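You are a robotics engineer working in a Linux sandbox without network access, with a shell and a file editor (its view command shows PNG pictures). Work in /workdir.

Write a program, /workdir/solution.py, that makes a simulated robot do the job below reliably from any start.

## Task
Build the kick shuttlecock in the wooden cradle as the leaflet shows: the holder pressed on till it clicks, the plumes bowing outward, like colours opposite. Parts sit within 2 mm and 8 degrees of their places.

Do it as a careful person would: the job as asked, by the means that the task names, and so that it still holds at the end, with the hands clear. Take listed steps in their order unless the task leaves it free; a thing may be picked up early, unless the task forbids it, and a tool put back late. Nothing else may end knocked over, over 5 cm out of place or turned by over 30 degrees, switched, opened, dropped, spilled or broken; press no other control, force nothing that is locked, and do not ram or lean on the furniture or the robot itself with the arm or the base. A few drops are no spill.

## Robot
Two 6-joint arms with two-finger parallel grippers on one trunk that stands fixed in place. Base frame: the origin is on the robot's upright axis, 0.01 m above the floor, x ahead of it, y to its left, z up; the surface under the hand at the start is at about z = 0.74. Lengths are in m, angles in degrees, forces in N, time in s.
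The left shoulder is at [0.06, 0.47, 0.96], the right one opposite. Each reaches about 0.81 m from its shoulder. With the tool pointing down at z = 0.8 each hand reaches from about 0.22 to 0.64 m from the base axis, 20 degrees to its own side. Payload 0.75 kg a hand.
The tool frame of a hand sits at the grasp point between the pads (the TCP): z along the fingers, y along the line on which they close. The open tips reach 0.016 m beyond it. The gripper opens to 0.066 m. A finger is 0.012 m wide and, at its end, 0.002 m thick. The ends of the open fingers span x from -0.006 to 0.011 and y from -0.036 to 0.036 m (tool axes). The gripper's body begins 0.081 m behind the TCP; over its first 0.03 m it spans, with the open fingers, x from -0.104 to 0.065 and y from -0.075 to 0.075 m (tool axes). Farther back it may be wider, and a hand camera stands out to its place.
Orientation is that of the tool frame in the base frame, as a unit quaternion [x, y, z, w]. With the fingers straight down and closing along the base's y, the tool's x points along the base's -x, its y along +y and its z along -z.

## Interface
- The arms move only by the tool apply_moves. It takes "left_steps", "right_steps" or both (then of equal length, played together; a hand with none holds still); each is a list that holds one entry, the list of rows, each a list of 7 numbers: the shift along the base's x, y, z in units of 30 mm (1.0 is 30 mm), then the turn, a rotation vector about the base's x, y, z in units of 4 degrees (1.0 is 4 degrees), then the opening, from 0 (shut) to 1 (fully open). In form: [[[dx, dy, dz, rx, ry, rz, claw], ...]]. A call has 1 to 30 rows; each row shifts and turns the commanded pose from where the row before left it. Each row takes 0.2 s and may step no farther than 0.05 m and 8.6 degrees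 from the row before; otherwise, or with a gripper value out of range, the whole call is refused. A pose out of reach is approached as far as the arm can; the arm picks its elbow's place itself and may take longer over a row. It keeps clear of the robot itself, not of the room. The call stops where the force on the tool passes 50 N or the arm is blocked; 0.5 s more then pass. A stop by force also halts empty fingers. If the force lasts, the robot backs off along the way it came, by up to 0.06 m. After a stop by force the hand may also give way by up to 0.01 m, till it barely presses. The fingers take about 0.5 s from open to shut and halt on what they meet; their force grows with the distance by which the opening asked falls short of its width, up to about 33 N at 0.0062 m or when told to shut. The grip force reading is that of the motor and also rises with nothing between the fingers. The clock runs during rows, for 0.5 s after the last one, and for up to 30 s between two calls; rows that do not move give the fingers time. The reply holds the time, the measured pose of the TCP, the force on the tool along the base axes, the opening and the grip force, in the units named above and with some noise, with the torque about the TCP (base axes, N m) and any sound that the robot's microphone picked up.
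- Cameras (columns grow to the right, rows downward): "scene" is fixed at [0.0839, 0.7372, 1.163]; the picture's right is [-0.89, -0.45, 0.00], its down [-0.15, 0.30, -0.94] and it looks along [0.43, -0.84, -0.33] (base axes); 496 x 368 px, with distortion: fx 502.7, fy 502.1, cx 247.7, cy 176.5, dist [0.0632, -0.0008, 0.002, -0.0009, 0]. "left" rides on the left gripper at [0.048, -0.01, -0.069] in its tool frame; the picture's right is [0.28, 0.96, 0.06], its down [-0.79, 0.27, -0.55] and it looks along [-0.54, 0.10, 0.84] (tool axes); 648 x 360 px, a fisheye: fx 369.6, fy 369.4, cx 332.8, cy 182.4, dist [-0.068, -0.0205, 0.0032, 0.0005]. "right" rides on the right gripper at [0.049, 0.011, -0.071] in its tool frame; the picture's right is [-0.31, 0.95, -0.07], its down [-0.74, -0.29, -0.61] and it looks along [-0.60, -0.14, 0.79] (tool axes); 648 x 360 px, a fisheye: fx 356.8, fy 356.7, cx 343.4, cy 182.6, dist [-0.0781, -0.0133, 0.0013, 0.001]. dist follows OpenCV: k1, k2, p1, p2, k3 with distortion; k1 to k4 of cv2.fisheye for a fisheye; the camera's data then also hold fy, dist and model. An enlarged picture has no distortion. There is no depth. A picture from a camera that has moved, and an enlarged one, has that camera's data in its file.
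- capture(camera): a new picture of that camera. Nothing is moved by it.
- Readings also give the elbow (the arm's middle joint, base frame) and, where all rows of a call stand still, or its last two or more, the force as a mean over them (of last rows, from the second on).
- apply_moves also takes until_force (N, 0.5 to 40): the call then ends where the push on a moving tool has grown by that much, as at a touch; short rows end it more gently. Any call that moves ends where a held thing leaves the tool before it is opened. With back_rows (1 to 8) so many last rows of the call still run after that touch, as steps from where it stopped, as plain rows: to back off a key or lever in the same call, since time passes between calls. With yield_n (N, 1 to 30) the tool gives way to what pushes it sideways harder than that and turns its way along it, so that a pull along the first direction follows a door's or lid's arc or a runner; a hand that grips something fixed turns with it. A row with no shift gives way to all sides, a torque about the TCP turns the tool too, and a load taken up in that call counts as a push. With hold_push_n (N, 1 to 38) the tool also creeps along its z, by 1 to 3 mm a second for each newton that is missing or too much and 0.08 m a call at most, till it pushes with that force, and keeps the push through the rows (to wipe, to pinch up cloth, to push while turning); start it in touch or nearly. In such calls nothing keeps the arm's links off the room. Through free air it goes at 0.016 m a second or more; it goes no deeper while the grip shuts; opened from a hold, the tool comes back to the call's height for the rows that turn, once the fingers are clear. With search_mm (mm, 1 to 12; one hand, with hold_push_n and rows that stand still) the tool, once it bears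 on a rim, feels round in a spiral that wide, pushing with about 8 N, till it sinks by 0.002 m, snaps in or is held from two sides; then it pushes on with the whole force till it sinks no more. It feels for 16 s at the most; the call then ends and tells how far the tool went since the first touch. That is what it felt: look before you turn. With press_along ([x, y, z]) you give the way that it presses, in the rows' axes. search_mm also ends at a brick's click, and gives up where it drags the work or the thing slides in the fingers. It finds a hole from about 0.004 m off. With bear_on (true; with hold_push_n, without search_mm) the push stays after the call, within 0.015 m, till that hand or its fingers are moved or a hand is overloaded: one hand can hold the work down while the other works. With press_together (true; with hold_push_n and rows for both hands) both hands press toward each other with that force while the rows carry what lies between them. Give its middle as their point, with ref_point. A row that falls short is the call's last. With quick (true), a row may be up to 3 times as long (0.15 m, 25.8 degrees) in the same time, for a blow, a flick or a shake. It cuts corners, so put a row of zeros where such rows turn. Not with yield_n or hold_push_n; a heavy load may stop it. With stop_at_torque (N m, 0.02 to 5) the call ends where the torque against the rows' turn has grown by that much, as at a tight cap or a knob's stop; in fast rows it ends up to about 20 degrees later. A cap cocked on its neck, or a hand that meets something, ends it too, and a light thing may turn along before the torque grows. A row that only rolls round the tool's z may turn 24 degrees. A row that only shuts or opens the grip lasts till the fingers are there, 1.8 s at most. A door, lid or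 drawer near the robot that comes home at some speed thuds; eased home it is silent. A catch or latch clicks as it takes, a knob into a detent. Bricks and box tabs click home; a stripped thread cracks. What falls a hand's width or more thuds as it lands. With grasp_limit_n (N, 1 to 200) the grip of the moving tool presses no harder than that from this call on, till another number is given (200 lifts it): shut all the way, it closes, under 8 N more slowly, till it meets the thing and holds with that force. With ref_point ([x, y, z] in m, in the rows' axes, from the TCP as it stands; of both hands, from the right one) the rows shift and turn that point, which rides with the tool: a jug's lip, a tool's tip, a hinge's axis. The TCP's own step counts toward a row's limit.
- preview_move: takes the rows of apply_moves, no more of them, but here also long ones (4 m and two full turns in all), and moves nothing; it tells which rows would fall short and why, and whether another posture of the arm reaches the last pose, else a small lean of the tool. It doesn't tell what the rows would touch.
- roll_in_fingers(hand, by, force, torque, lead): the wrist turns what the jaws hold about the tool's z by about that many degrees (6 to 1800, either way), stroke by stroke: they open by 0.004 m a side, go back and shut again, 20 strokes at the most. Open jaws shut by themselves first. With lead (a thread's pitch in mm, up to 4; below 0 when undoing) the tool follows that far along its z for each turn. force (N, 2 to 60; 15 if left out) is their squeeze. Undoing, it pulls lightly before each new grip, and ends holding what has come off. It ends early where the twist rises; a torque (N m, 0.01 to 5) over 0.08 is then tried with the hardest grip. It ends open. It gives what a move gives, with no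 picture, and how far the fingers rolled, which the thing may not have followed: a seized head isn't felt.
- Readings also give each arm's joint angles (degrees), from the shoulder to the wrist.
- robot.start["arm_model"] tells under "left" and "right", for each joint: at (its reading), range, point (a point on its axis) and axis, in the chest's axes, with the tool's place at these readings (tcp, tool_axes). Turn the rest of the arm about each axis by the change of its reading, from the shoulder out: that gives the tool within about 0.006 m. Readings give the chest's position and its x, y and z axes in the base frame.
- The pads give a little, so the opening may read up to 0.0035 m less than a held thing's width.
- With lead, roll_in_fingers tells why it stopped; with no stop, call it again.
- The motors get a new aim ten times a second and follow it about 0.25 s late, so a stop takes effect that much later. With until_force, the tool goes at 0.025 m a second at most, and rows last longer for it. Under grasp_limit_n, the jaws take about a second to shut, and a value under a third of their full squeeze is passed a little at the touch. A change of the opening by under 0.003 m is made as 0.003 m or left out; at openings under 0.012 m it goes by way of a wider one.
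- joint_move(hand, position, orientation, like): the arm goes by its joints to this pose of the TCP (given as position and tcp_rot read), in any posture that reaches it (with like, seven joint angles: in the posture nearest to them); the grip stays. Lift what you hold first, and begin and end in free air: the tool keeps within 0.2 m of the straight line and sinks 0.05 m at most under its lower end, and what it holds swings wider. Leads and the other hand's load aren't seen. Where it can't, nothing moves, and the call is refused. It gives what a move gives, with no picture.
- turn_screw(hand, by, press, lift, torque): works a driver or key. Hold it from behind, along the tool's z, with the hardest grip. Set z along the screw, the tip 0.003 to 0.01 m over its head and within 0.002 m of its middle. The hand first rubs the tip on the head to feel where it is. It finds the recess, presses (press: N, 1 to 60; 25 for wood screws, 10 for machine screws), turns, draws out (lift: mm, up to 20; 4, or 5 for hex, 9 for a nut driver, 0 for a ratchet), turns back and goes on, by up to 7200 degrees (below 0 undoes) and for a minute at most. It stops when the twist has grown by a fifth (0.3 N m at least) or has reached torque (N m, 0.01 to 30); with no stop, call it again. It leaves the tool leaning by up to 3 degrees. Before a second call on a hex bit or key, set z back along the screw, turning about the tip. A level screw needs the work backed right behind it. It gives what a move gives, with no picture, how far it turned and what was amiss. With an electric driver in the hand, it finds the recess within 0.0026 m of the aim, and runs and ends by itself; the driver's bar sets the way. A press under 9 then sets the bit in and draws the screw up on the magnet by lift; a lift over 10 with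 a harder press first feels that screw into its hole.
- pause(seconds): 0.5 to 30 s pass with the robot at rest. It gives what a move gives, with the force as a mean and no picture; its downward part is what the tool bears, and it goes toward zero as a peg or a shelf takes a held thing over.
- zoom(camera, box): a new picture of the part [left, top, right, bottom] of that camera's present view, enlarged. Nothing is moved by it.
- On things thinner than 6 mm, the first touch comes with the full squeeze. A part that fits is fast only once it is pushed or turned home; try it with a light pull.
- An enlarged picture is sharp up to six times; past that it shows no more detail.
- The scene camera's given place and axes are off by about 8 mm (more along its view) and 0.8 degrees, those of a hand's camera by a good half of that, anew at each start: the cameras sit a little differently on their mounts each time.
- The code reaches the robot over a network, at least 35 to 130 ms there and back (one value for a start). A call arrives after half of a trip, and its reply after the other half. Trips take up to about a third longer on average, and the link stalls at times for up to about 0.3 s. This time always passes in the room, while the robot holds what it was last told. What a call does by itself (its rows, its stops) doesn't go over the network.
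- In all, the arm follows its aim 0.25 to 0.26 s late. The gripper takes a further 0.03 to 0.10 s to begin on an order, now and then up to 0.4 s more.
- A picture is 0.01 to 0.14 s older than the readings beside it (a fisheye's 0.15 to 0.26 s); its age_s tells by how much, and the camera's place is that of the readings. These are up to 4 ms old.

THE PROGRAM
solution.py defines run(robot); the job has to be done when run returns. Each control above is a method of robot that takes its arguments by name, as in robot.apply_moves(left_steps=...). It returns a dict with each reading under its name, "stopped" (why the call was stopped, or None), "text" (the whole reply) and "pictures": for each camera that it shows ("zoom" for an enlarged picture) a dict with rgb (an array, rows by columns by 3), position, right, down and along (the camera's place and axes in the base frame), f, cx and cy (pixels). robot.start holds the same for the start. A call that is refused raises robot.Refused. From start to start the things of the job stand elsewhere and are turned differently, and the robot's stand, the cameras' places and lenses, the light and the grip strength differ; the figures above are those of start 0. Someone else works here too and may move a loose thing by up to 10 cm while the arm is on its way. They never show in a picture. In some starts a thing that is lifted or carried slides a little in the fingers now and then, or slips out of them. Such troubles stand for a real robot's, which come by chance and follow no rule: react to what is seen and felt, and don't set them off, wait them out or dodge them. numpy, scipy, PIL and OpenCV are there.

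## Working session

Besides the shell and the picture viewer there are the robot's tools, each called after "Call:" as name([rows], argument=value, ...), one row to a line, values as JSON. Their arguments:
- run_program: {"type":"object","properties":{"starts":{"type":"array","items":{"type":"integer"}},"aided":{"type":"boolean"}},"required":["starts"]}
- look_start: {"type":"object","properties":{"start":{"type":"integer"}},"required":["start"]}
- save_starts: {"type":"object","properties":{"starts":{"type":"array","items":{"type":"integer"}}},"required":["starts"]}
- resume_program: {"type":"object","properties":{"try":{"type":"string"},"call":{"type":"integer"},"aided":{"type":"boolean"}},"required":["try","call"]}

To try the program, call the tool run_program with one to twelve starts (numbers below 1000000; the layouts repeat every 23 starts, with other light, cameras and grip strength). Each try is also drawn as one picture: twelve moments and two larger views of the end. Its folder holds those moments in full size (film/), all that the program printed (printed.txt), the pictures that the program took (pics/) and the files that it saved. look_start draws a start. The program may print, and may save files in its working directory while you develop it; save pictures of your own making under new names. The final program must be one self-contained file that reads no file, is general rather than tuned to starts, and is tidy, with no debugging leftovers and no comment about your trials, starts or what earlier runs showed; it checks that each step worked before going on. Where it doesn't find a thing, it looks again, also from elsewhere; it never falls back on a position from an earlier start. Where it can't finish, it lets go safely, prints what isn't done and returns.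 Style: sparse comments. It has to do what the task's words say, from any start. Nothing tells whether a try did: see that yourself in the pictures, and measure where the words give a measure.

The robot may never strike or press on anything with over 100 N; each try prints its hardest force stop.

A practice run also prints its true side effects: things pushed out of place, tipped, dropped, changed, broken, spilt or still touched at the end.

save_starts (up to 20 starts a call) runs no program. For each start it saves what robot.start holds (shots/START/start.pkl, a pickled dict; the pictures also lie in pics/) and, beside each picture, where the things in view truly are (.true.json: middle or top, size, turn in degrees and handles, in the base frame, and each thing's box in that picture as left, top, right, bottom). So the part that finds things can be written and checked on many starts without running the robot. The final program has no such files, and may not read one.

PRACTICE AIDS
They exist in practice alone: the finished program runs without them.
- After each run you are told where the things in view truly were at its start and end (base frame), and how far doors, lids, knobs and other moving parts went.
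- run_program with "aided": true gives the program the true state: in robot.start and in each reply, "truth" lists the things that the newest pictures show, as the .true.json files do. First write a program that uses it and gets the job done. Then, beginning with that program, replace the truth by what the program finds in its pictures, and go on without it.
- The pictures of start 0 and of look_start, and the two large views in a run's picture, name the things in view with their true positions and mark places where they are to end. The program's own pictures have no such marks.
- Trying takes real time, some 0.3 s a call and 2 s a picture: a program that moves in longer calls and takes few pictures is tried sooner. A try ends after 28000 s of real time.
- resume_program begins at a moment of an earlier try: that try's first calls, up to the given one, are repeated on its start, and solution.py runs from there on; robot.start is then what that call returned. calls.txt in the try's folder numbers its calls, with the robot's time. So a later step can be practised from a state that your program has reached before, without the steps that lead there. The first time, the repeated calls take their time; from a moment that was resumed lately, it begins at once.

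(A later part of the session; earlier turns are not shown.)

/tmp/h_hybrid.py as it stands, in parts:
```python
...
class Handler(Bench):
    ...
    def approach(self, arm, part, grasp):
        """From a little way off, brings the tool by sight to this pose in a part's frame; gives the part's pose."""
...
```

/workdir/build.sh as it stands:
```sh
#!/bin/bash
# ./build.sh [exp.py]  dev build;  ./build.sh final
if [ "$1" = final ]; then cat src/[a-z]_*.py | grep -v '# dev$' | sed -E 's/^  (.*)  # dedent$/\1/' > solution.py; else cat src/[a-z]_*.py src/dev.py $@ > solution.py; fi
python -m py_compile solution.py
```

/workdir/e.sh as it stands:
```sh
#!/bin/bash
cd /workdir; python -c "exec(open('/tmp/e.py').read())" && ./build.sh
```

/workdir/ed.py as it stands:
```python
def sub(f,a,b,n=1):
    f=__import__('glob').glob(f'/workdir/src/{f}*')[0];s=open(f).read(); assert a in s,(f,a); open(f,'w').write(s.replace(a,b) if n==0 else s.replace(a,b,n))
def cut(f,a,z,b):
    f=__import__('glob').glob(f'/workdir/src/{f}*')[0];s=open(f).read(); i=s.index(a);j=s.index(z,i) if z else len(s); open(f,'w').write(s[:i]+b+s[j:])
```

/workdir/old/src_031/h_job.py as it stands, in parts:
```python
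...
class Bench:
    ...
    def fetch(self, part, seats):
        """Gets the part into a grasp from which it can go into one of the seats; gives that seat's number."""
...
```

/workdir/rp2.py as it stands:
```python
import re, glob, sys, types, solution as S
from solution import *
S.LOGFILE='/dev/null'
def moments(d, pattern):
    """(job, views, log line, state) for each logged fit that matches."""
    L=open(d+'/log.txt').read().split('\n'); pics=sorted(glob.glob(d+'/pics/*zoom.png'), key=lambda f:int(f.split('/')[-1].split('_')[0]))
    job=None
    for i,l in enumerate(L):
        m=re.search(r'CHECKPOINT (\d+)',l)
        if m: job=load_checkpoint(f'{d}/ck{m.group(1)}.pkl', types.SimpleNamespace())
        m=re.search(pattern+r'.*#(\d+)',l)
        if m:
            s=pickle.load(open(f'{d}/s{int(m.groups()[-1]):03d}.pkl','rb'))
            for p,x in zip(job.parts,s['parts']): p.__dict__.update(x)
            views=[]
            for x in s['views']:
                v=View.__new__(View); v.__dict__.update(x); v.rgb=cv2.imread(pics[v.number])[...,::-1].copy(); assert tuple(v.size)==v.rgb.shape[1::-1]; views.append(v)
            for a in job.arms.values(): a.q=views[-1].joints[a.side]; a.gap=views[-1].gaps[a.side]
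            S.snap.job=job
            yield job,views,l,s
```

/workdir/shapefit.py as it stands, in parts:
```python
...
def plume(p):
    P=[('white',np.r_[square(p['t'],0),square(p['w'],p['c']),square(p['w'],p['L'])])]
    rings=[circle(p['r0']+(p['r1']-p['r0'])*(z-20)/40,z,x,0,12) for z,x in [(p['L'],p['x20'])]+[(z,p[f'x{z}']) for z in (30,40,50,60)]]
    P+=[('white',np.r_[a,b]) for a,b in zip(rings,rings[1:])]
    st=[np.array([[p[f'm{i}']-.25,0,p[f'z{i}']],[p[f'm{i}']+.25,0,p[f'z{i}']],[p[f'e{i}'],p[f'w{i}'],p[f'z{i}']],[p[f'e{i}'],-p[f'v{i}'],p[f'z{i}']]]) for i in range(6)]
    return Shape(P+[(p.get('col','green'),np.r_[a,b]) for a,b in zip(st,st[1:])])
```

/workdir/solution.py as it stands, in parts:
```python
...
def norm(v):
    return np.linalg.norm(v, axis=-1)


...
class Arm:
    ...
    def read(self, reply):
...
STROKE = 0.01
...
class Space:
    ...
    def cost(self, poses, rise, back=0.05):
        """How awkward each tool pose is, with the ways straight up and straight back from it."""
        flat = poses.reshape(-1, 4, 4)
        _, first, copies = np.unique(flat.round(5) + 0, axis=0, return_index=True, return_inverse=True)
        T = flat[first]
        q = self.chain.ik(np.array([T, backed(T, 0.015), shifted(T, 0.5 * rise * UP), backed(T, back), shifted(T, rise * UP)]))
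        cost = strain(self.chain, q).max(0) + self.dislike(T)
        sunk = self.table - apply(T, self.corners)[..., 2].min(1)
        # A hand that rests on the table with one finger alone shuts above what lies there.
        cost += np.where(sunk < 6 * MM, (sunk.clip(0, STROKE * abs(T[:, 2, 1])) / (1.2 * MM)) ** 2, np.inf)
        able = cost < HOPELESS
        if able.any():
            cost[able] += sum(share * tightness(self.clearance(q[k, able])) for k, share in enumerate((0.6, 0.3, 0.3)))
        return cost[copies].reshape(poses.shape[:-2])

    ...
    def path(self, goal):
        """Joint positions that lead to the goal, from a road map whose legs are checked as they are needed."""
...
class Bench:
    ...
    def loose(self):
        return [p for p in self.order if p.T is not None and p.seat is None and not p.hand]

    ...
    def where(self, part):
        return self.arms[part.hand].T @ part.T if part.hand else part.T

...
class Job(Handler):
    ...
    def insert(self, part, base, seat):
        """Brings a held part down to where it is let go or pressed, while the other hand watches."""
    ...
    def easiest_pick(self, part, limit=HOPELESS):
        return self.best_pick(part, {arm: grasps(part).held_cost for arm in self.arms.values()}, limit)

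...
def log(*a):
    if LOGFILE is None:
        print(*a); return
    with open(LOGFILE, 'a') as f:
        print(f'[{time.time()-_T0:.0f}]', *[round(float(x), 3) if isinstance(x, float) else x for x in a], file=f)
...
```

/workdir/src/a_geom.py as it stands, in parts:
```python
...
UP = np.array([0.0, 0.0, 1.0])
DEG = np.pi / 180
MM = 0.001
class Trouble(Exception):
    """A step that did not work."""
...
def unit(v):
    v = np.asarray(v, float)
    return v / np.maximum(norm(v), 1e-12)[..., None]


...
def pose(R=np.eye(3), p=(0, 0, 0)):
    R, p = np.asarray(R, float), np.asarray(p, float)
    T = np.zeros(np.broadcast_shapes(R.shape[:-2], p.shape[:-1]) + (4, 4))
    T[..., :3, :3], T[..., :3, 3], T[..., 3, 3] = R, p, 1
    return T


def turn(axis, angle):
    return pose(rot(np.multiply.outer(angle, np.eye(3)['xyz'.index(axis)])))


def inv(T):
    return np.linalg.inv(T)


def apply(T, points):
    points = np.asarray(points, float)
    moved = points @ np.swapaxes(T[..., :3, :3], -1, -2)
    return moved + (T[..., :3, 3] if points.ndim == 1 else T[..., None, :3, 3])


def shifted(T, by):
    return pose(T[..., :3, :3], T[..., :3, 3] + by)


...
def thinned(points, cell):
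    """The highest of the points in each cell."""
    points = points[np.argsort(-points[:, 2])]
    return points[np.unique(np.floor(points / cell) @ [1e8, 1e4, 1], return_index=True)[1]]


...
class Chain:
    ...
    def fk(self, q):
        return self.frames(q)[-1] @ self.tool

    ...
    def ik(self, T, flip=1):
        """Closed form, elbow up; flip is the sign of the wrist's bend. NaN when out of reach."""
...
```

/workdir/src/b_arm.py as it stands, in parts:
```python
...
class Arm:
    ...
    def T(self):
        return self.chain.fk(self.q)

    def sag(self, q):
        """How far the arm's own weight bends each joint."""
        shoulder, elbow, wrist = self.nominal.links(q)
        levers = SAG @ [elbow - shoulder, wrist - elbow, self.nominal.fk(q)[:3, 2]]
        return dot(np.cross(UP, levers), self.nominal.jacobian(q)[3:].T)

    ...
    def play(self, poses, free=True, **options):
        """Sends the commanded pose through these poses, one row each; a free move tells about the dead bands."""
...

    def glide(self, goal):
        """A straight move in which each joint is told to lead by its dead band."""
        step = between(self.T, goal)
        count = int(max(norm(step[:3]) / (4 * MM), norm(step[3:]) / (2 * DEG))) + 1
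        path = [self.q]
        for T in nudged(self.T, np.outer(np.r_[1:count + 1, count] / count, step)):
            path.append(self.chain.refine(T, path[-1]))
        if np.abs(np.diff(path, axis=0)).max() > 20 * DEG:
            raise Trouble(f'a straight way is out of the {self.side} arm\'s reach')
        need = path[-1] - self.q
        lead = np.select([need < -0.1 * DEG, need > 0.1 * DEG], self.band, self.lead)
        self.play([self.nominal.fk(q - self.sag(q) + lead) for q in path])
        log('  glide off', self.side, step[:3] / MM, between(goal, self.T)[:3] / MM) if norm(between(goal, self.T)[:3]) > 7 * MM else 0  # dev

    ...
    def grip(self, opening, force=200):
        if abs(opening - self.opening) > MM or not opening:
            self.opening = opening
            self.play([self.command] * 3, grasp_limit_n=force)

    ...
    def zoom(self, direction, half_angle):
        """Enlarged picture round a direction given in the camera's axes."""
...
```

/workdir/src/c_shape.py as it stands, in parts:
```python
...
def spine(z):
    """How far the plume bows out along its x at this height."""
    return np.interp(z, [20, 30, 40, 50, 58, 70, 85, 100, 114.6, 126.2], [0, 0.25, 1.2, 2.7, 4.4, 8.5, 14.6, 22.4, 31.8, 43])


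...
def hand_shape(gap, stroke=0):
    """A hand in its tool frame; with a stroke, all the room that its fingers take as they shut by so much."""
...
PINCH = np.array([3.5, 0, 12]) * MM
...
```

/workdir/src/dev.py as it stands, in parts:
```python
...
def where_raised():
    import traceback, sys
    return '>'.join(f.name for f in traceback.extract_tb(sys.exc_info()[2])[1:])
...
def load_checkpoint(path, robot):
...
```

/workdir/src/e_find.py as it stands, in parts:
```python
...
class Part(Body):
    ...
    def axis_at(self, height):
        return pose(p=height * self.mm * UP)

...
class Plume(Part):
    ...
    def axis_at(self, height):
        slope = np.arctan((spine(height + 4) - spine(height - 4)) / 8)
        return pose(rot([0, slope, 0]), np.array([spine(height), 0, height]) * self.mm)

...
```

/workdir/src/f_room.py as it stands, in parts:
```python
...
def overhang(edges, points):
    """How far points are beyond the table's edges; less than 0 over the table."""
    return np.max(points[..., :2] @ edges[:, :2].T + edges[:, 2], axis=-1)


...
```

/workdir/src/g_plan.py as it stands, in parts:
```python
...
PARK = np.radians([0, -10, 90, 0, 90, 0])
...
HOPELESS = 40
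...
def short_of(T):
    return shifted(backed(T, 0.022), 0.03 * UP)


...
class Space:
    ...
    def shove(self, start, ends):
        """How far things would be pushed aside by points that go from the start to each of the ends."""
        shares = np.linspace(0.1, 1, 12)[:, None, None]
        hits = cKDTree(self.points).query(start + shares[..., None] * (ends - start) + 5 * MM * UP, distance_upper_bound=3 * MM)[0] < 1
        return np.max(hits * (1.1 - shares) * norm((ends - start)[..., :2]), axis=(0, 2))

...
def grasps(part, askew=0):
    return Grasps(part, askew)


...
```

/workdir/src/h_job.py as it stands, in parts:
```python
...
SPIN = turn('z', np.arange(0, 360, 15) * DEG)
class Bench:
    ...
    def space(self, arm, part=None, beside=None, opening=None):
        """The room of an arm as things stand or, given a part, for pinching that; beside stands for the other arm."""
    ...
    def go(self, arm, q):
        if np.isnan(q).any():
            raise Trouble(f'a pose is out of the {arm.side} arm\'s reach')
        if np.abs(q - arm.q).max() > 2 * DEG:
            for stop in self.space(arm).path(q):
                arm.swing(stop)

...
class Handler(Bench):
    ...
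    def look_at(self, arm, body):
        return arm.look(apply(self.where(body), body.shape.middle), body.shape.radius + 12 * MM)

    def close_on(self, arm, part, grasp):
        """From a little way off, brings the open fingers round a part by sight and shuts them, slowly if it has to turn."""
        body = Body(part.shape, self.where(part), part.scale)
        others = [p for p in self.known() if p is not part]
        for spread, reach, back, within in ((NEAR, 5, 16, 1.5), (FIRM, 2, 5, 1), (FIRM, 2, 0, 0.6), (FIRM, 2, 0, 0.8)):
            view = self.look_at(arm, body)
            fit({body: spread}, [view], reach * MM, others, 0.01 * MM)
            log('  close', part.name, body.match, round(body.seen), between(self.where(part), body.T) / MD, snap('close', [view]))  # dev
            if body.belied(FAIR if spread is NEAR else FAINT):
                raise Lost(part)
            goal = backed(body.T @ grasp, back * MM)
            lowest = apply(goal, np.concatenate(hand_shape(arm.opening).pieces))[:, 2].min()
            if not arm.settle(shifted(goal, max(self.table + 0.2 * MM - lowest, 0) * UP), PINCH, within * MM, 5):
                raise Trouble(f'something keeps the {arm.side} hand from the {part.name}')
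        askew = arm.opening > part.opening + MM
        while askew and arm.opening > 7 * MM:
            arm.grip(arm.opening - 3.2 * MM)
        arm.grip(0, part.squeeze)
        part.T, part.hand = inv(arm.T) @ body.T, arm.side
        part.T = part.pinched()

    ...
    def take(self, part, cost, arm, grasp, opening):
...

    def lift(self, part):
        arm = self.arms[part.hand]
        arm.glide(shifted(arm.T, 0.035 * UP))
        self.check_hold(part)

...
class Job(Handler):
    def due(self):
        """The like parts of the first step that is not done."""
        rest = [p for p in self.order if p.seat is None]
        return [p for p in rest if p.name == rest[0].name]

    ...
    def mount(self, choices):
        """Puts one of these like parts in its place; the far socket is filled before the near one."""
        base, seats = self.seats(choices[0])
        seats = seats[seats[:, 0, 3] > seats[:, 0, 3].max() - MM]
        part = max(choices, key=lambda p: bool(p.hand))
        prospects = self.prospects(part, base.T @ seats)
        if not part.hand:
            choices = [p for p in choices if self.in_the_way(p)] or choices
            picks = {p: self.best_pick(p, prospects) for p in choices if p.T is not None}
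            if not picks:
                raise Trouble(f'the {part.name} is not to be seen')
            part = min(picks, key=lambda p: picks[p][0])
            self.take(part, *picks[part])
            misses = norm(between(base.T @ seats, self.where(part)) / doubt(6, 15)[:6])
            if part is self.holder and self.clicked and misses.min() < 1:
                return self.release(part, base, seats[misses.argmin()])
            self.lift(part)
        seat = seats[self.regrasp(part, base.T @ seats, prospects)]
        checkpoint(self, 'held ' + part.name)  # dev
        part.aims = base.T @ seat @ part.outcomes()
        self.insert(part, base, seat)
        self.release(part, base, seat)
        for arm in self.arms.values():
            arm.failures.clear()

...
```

```bash
cd /workdir && cat > t105.py <<'E'
from rp2 import *
job=load_checkpoint('runs/070_start123/ck54.pkl', types.SimpleNamespace())
p=job.plumes[0]; a=job.arms['right']
for pos,quat,gap in (([0.4731,-0.1014,0.7642],[-0.175,0.977,0.027,0.116],.0133),([0.4768, -0.1037, 0.7664],[-0.176, 0.977, 0.027, 0.12],.0054)):
    q=a.nominal.ik(pose(Rotation.from_quat(quat).as_matrix(),pos)); T=a.chain.fk(q)
    print('pinch in plume',apply(inv(p.T)@T,PINCH)/p.mm,'z',(apply(T,PINCH)[2]-job.table)/MM,'axes',T[:3,1],T[:3,2])
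    c=apply(T,np.concatenate(hand_shape(gap).pieces)); print((c[np.argsort(c[:,2])[:8]]-job.table*UP)/MM)
print([ (h,round(float(spine(h)),1), (apply(p.T,p.axis_at(h)[:3,3])-job.table*UP)/MM, round(overhang(job.edges,apply(p.T,p.axis_at(h)[:3,3]))/MM)) for h in (11,29,44,52,60,93)])
print(job.edges)
for askew in 0,15,-15,30,-30:
  g=grasps(p,askew) if askew else grasps(p)
  for arm in job.arms.values():
    cost=g.first_cost+job.space(arm,p,opening=g.opening).cost(p.T@g.first,0.04,0.022); h=(apply(g.first,PINCH)[:,2]/p.mm).round()
    print(askew,arm.side,{int(x):round(float(cost[h==x].min()),1) for x in np.unique(h)})
E
OMP_NUM_THREADS=1 python3 t105.py
```

```text
pinch in plume [ 0.99  0.4  54.03] z 5.304825740884422 axes [-0.42  0.91 -0.01] [ 0.24  0.1  -0.97]
[[ 466.1   -87.63    0.77]
 [ 466.73  -88.99    0.79]
 [ 472.18 -100.79    0.99]
 [ 472.81 -102.16    1.01]
 [ 474.94  -83.51    3.39]
 [ 475.57  -84.87    3.41]
 [ 481.02  -96.67    3.61]
 [ 481.65  -98.03    3.63]]
pinch in plume [-1.46 -2.   57.58] z 7.552250582580466 axes [-0.42  0.91 -0.02] [ 0.25  0.1  -0.96]
[[ 471.6   -93.46    3.04]
 [ 472.23  -94.82    3.07]
 [ 474.38  -99.44    3.15]
 [ 475.01 -100.8     3.18]
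 [ 480.41  -89.32    5.73]
 [ 481.04  -90.68    5.76]
 [ 483.19  -95.3     5.85]
 [ 483.82  -96.66    5.87]]
[(11, 0.0, array([ 436.03, -106.62,  -12.23]), 13), (29, 0.2, array([ 451.6 , -101.21,   -4.83]), 8), (44, 1.8, array([464.82, -95.85,   0.26]), 3), (52, 3.1, array([471.95, -92.69,   2.6 ]), 0), (60, 5.1, array([479.19, -89.15,   4.45]), -4), (93, 18.8, array([509.99, -71.08,   7.74]), -22)]
[[ 0.    1.   -0.83]
 [ 0.   -1.   -0.09]
 [ 1.   -0.08 -0.83]
 [ 0.71 -0.71 -0.65]
 [-1.    0.    0.26]
 [-1.    0.02  0.26]
 [-0.71  0.71 -0.38]
 [-1.    0.07  0.23]
 [ 1.   -0.   -0.87]
 [ 0.71  0.71 -1.19]
 [-0.71 -0.71  0.13]
 [-0.11 -0.99 -0.05]]
0 left {11: inf, 29: inf, 44: inf, 52: 337.9, 93: 758.8, 107: 753.5, 120: 723.7}
0 right {11: inf, 29: inf, 44: 2.8, 52: 2.9, 93: 868.6, 107: 694.6, 120: inf}
15 left {11: inf, 29: inf, 44: inf, 52: 551.6, 93: 683.2, 107: 772.0, 120: 743.5}
15 right {11: inf, 29: inf, 44: 5.6, 52: 5.2, 93: 1150.8, 107: 1364.6, 120: inf}
-15 left {11: inf, 29: inf, 44: inf, 52: 628.9, 93: 697.2, 107: 786.4, 120: 594.1}
-15 right {11: inf, 29: inf, 44: 5.6, 52: 5.3, 93: 701.2, 107: 1241.8, 120: inf}
30 left {11: inf, 29: inf, 44: inf, 52: inf, 93: 1240.2, 107: 1370.1, 120: inf}
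30 right {11: inf, 29: inf, 44: 7.9, 52: 7.5, 93: 1456.4, 107: 1388.4, 120: inf}
-30 left {11: inf, 29: inf, 44: inf, 52: 412.4, 93: 1231.8, 107: 943.9, 120: inf}
-30 right {11: inf, 29: inf, 44: 7.1, 52: 7.1, 93: 833.6, 107: 1412.8, 120: inf}
```

```bash
cd /workdir && cp solution.py /tmp/sol_old.py && cat > /tmp/e.py <<'E'
from ed import *
sub('g_', """        # A hand that rests on the table with one finger alone shuts above what lies there.
        cost += np.where(sunk < 6 * MM, (sunk.clip(0, STROKE * abs(T[:, 2, 1])) / (1.2 * MM)) ** 2, np.inf)
""", """        # A hand that the table holds up shuts above what lies there.
        cost += np.where(sunk < 6 * MM, (sunk.clip(0) / (1.2 * MM)) ** 2, np.inf)
""")
E
./e.sh; cat > t106.py <<'E'
import sys, glob, re, types, importlib
sys.path.insert(0,'/tmp')
S=importlib.import_module(sys.argv[1]); globals().update(vars(S)); S.LOGFILE='/dev/null'
for d in ['runs/070_start123']+sorted(glob.glob('runs/06[34]_start*')):
    try: L=open(d+'/log.txt').read()
    except: continue
    cks=re.findall(r'CHECKPOINT (\d+) survey',L)
    for ck in cks[:-1] or cks:
        job=S.load_checkpoint(f'{d}/ck{ck}.pkl', types.SimpleNamespace())
        for i,p in enumerate(job.order):
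            if p not in job.loose(): continue
            z=np.array([apply(p.T,p.axis_at(h)[:3,3])[2]-job.table for h in p.grips])/MM
            if (z[1:4].min() if p in job.plumes else z.max())>5 and np.linalg.norm(apply(p.T,p.shape.middle)[:2])<0.64: continue
            c,arm,g,o=job.easiest_pick(p)
            if arm is None: print(d[5:],ck,i,'none'); continue
            T=p.T@g; sunk=job.table-apply(T,np.concatenate(hand_shape(o).pieces))[:,2].min()
            print(d[5:],ck,i,arm.side,'h',round(apply(g,PINCH)[2]/p.mm),'sunk',round(sunk/MM,1),'open',o,T[2,:3].round(1),'| cost',round(c,1),flush=True)
        if 'start110' in d and int(ck)>480: break
E
(OMP_NUM_THREADS=1 timeout 280 python3 t106.py sol_old > /tmp/o.txt 2>&1 &  OMP_NUM_THREADS=1 timeout 280 python3 t106.py solution > /tmp/n.txt 2>&1; wait); wc -l /tmp/o.txt /tmp/n.txt; diff /tmp/o.txt /tmp/n.txt | grep '^[<>]'
```

```text
  28 /tmp/o.txt
  28 /tmp/n.txt
  56 total
< 070_start123 54 5 right h 44 sunk 3.2 open 0.013 [ 0. -0. -1.] | cost 2.8
> 070_start123 54 5 right h 52 sunk 1.1 open 0.013 [-0.1 -0.  -1. ] | cost 3.7
< 064_start110 487 7 left h 120 sunk 5.8 open 0.028 [ 0.  -0.5 -0.9] | cost 30.4
> 064_start110 487 7 left h 120 sunk 5.8 open 0.028 [ 0.  -0.5 -0.9] | cost 39.3
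```

```bash
cd /workdir; mkdir -p old/src_070 && cp src/*.py old/src_070/ && cat > /tmp/e.py <<'E'
from ed import *
sub('b_', '''    def glide(self, goal):
        """A straight move in which each joint is told to lead by its dead band."""''', '''    def glide(self, goal, sink=0):
        """A straight move in which each joint is told to lead by its dead band; aimed lower by sink, it bears on what is below."""''')
sub('b_', '''        self.play([self.nominal.fk(q - self.sag(q) + lead) for q in path])''', '''        self.play([shifted(self.nominal.fk(q - self.sag(q) + lead), -sink * UP) for q in path], free=not sink)''')
sub('h_', '''    def close_on(self, arm, part, grasp):
        """From a little way off, brings the open fingers round a part by sight and shuts them, slowly if it has to turn."""
''', '''    def approach(self, arm, part, grasp):
        """From a little way off, brings the fingers to a part by sight; gives the part's pose."""
''')
sub('h_', '''        askew = arm.opening > part.opening + MM
''', '''        return body.T

    def close_on(self, arm, part, grasp):
        """Shuts the fingers round a part, slowly if it has to turn."""
        place = self.approach(arm, part, grasp)
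        askew = arm.opening > part.opening + MM
''')
sub('h_', "inv(arm.T) @ body.T, arm.side", "inv(arm.T) @ place, arm.side")
sub('h_', '''    def lift(self, part):
''', '''    def fetch(self, plume):
        """Drags a plume nearer from the end of the arms' reach, with shut fingers on its vane."""
        height, heading, lean, tilt = self.rng.uniform((75, 0, -60, -30), (110, 360, 60, 30), (4000, 4)).T
        spots = apply(plume.T, np.c_[spine(height), 0 * height, height] * plume.mm) + 4 * MM * UP
        T = pose(p=spots) @ turn('z', heading * DEG) @ turn('y', np.pi + lean * DEG) @ turn('x', tilt * DEG) @ pose(p=-PINCH - 3 * MM * UP)
        skin, pulls, options = thinned(self.skin(plume), 8 * MM), 0.07 * SPIN[:, :3, 0], []
        for arm in self.arms.values():
            space = self.space(arm, plume)
            start = space.cost(T, 0.04, 0.022)
            spot = T[start.argmin()]
            cost = start.min() + space.cost(shifted(spot, pulls), 0.04, 0.022) + space.shove(skin, skin + pulls[:, None]) / (3 * MM)
            cost += 10 * (1 + unit(pulls) @ unit(spot[:3, 3] - arm.chain.shoulder))
            options.append((cost.min(), arm, spot, pulls[cost.argmin()]))
        cost, arm, spot, pull = min(options, key=lambda option: option[0])
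        log('fetch', cost, arm.side, spot[:3, 2], apply(inv(plume.T) @ spot, PINCH) / MM, pull, arm.chain.ik(spot) / DEG)  # dev
        if cost >= HOPELESS:
            raise Trouble(f'no hand can reach the {plume.name}')
        self.go(arm.other, PARK)
        arm.grip(0)
        self.go(arm, arm.chain.ik(short_of(spot)))
        self.approach(arm, plume, inv(plume.T) @ spot)
        arm.glide(shifted(arm.T, -6 * MM * UP), 8 * MM)
        log('  down', arm.wrench, arm.T[:3, 3] / MM, self.look_at(arm, plume).number)  # dev
        arm.glide(shifted(arm.T, pull), 8 * MM)
        log('  pulled', arm.wrench, arm.T[:3, 3] / MM, arm.zoom(np.array([0, -0.1, 1]), 0.6).number)  # dev
        arm.glide(short_of(arm.T))

    def lift(self, part):
''')
sub('h_', '''            self.take(part, *picks[part])
''', '''            if part in self.plumes and picks[part][0] > 25:
                self.fetch(part)
                raise Trouble(f'the {part.name} had to be drawn nearer')
            self.take(part, *picks[part])
''')
E
./e.sh; grep -n "def shifted" -A6 src/a_geom.py; grep -n "shoulder" src/a_geom.py | head; cat > t107.py <<'E'
from rp2 import *
S.LOGFILE=None
for ck in 487, 610, 726:
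    job=load_checkpoint(f'runs/064_start110/ck{ck}.pkl', types.SimpleNamespace())
    part=max(job.due(),key=lambda p:p.T[0,3]); t=time.time()
    try: job.fetch(part)
    except Exception as e: print(repr(e), where_raised(), time.time()-t)
import resource; print(resource.getrusage(0).ru_maxrss/1e3)
E
OMP_NUM_THREADS=1 python3 t107.py; grep -E "CHECKPOINT|TROUBLE|pick" runs/064_start110/log.txt | tail -22 | cut -c1-170
```

```text
69:def shifted(T, by):
70-    return pose(T[..., :3, :3], T[..., :3, 3] + by)
71-
72-
73-def nudged(T, step):
74-    """T shifted by step[:3] and turned about its own origin by step[3:]."""
75-    return pose(rot(step[..., 3:]) @ T[..., :3, :3], T[..., :3, 3] + step[..., :3])
117:        self.shoulder = self.points[1]
fetch 3.9351530683621134 left [ 0.38 -0.49 -0.79] [ 33.02  -0.42 100.66] [-0.03  0.06  0.  ] [ 29.91  60.89  55.87  28.73  29.96 -63.48]
AttributeError("'types.SimpleNamespace' object has no attribute 'apply_moves'") fetch>go>swing>play 0.8683326244354248
fetch 5.131682387228406 left [ 0.38 -0.49 -0.79] [ 33.02  -0.42 100.66] [-0.02  0.07  0.  ] [ 29.91  60.89  55.87  28.73  29.96 -63.48]
AttributeError("'types.SimpleNamespace' object has no attribute 'apply_moves'") fetch>go>swing>play 0.5703260898590088
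fetch 5.288865083103314 left [ 0.44 -0.62 -0.65] [30.57 -0.85 97.64] [-0.03  0.06  0.  ] [ 29.03  64.57  54.45  55.31  23.66 -80.46]
AttributeError("'types.SimpleNamespace' object has no attribute 'apply_moves'") fetch>go>swing>play 0.3863563537597656
146.38
[1380] CHECKPOINT 487 survey 2 of 24 views
[1405] pick green plume left 5.375 0.013 [ 1.68  0.   41.02] [ 0.12 -0.25 -0.96] [  50.3    37.44   96.31    8.63   30.76 -136.54]
[1572] CHECKPOINT 582 held green plume
[1702] CHECKPOINT 610 done green plume
[1703] pick green plume left 30.583 0.028 [ 34.5    0.   111.86] [ 0.25 -0.39 -0.89] [29.16 66.92 40.15 17.45 49.53 53.5 ]
[1730] TROUBLE the left arm was stopped: stopped in row 5 (left hand): the held thing left the tool; the commanded pose is now the measured one build>mount>lift>glide>pla
[1764] TROUBLE the green plume is not where it was expected build>free_hands>check_hold
[1810] TROUBLE the green plume is not where it was expected build>free_hands>check_hold
[1918] CHECKPOINT 726 survey 3 of 26 views
[1919] TROUBLE no hand can take the green plume to its place build>mount>take
[1989] CHECKPOINT 772 survey 4 of 22 views
[1990] TROUBLE no hand can take the green plume to its place build>mount>take
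[2071] CHECKPOINT 826 survey 5 of 26 views
[2072] TROUBLE no hand can take the green plume to its place build>mount>take
[2150] CHECKPOINT 878 survey 6 of 24 views
[2151] TROUBLE no hand can take the green plume to its place build>mount>take
[2234] CHECKPOINT 934 survey 7 of 26 views
[2235] TROUBLE no hand can take the green plume to its place build>mount>take
[2311] CHECKPOINT 984 survey 8 of 24 views
[2312] TROUBLE no hand can take the green plume to its place build>mount>take
[2391] CHECKPOINT 1034 survey 9 of 24 views
[2392] TROUBLE no hand can take the green plume to its place build>mount>take
```

```bash
cd /workdir; ./build.sh; echo /workdir/runs/064_start110/ck610.pkl > resume.txt; grep -c "def fetch" solution.py
```

```text
1
```

Call:
resume_program(try="064_start110", call=610)

```text
start 110: the program ran to its end; ended at 1965 s after 308 calls; force stops 0; side effects: none; picture: runs/071_start110/film.png
truly, at the start (base frame, m): rubber foot middle [0.35, 0.349, 0.755], turned -147.0 degrees; steel washer middle [0.43, 0.289, 0.76], turned 102.0 degrees; red disc middle [0.365, 0.282, 0.76], turned -61.0 degrees; yellow disc middle [0.497, 0.297, 0.76], turned 87.0 degrees; pink plume middle [0.51, 0.162, 0.747], turned 162.0 degrees; green plume middle [0.639, 0.126, 0.747], turned 142.0 degrees; pink plume middle [0.381, -0.042, 0.745], turned 71.0 degrees; green plume middle [0.393, 0.086, 0.747], turned 77.0 degrees; feather holder middle [0.259, 0.066, 0.754], turned 86.0 degrees; feather block middle [0.47, 0.029, 0.753], turned -83.0 degrees; tension disc middle [0.466, 0.466, 0.764], turned 96.0 degrees; tension disc middle [0.472, 0.398, 0.764], turned 96.0 degrees; peg board middle [0.436, 0.29, 0.754], turned -84.0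 degrees; brass pillar middle [0.541, 0.474, 0.766], turned 96.0 degrees; tension buffer middle [0.547, 0.405, 0.757], turned 96.0 degrees; parts board middle [0.549, 0.44, 0.756], turned -84.0 degrees
truly, at the end (base frame, m): rubber foot middle [0.444, 0.143, 0.766], turned 123.0 degrees; steel washer middle [0.444, 0.143, 0.764], turned 144.0 degrees; red disc middle [0.444, 0.143, 0.766], turned -99.0 degrees; yellow disc middle [0.444, 0.143, 0.769], turned 25.0 degrees; pink plume middle [0.441, 0.171, 0.838], turned 95.0 degrees; green plume middle [0.416, 0.139, 0.838], turned -175.0 degrees; pink plume middle [0.447, 0.114, 0.838], turned -85.0 degrees; green plume middle [0.473, 0.145, 0.838], turned 5.0 degrees; feather holder middle [0.444, 0.143, 0.782], turned 95.0 degrees; tension disc middle [0.466, 0.466, 0.764], turned 96.0 degrees; tension disc middle [0.472, 0.398, 0.764], turned 96.0 degrees; brass pillar middle [0.541, 0.474, 0.766], turned 96.0 degrees; tension buffer middle [0.547, 0.405, 0.757], turned 96.0 degrees; parts board middle [0.549, 0.44, 0.756], turned -84.0 degrees; thread guide middle [0.628, 0.413, 0.783], turned 96.0 degrees; peg board middle [0.437, 0.29, 0.754], turned -84.0 degrees
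Trouble: the green plume is not where it was expected
Trouble: the green plume had to be drawn nearer
The shuttlecock is built.
```

```bash
cd /workdir; grep -vE "^\[[0-9]+\] +(off|refit|path|calib|left|right)" runs/071_start110/log.txt | cut -c1-200 | head -48
```

```text
[1326]   direct [1.38 1.81]
[1341] fetch 5.132 left [ 0.38 -0.49 -0.79] [ 33.02  -0.42 100.66] [-0.02  0.07  0.  ] [ 29.91  60.89  55.87  28.73  29.96 -63.48]
[1360]   close green plume 0.771 155 [ 0.41 -0.56 -0.56 -0.09  0.27  0.1 ] #1
[1362]   close green plume 0.732 49 [ 0.42 -0.75 -1.01  0.15  0.69  0.16] #2
[1365]   close green plume 0.69 37 [ 0.34 -0.69 -0.76 -0.16  0.49  0.17] #3
[1370]   close green plume 0.094 33 [ 0.16 -0.86 -1.01  0.21  0.46 -0.24] #4
[1370] TROUBLE the green plume is not where it was expected build>mount>fetch>approach
[1466]   stack #5
[1466]     green plume 0.783 416.924 [-0.77 -0.03  0.44 -0.46  4.24  1.05]
[1466]     pink plume 0.802 403.218 [-0.32 -1.04  0.45 -4.16  0.26 -0.42]
[1466]     pink plume 0.754 438.135 [-0.28  0.45  0.43  4.37  3.89  0.85]
[1466]     feather holder 0.628 295.746 [-0.38  0.46  0.17 -0.12 -0.13 -2.22]
[1466] green plume [0.85]
[1476] CHECKPOINT 687 survey 1 of 26 views
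[1477]   direct [1.38 1.8 ]
[1478] fetch 4.395 left [ 0.28 -0.57 -0.77] [32.13  0.03 99.39] [-0.03  0.06  0.  ] [ 27.43  63.34  52.37  39.85  37.33 125.04]
[1494]   close green plume 0.834 218 [-0.22 -0.7  -0.94  0.1   0.38 -0.12] #6
[1497]   close green plume 0.837 218 [-0.29 -0.89 -0.93 -0.04  0.53 -0.2 ] #7
[1502]   close green plume 0.838 213 [ 0.45 -0.65  0.76 -1.27  0.04  0.13] #8
[1508]   close green plume 0.506 201 [ 0.23 -1.26  2.61 -2.42 -0.15 -0.46] #9
[1515]   glide off left [ 0.  0. -6.] [ 4.1  -3.04  5.99]
[1516]   down [-10.     6.5   11.3    0.01   0.08  -0.04] [625.14  92.   758.29] 34
[1520]   glide off left [-35.    60.62   0.  ] [ 0.25 -8.53  0.07]
[1521]   pulled [ 6.4  -4.5   0.5  -0.06  0.01 -0.01] [590.39 144.09 758.37] 35
[1524] TROUBLE the green plume had to be drawn nearer build>mount
[1612]   stack #10
[1612]     green plume 0.731 282.197 [-0.85  0.13  0.44 -0.28  4.31  1.01]
[1612]     pink plume 0.73 232.771 [-0.35 -1.07  0.61 -4.32  0.29 -0.09]
[1612]     pink plume 0.742 317.952 [-0.39  0.68  0.22  4.53  3.71  1.38]
[1612]     feather holder 0.565 223.635 [-0.39  0.43  0.19 -0.08 -0.13 -2.2 ]
[1617] green plume [0.86 0.08]
[1626] CHECKPOINT 770 survey 2 of 24 views
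[1626]   direct [1.38 1.81]
[1627] pick green plume left 7.134 0.013 [ 1.68  0.   41.02] [ 0.29 -0.56 -0.78] [ 29.01  64.92  48.91  35.85  37.12 122.95]
[1645]   close green plume 0.802 189 [-0.25 -0.52 -0.6   0.39  1.04 -0.36] #11
[1648]   close green plume 0.808 178 [-0.09 -0.64 -0.63  0.31  1.11 -0.4 ] #12
[1651]   close green plume 0.796 155 [-0.3  -0.82 -0.71  0.38  1.18 -0.42] #13
[1653]   close green plume 0.806 117 [-0.34 -0.93 -0.64  0.28  1.23 -0.42] #14
[1658]   hold 1.9 [-0.04  0.38 -0.24 -0.62  0.52 -0.61] pinch [ 1.71  0.69 40.51]
[1666]   hold 1.9 [ 0.04  0.33 -0.91  0.65  0.72  0.07] pinch [ 1.16  0.38 40.46]
[1666]   room 16.64
[1666]   direct or taken 6.671 4.612
[1666] handover 1.514 [22.16 26.55 87.41 75.18 80.05 68.27] [ 50.01  33.83  89.94 153.12  49.45  23.82] [0.43 0.12 1.02] [ 0.    0.   10.25]
[1692]   hold 1.9 [-0.09 -0.15  1.01 -0.15 -0.76 -0.11] pinch [ 1.63  0.28 40.58]
[1693]   close green plume 0.784 74 [ 0.15 -0.67  0.09  0.14 -0.02 -0.22] #18
[1698]   close green plume 0.77 76 [ 0.34 -0.77  0.11  0.05 -0.03 -0.05] #19
[1701]   close green plume 0.779 71 [ 0.46 -0.77  0.24 -0.07 -0.06 -0.01] #20
[1707]   close green plume 0.769 71 [ 0.33 -0.93  0.06  0.14 -0.15 -0.11] #21
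```

```bash
cd /workdir && ./build.sh final && mkdir -p old/src_072 && cp src/*.py old/src_072/ && cp solution.py old/final_072.py; grep -nE "log\(|snap\(|DEV|checkpoint|# dev" solution.py; python3 -m pyflakes solution.py 2>&1 | head; wc -l solution.py
```

```text
861:    return float(np.exp(np.average(np.log((good + 1) / (length + 5)), weights=np.clip(length, 1, 60)))), float(length.sum())
python3.13: No module named pyflakes
2094 solution.py
```

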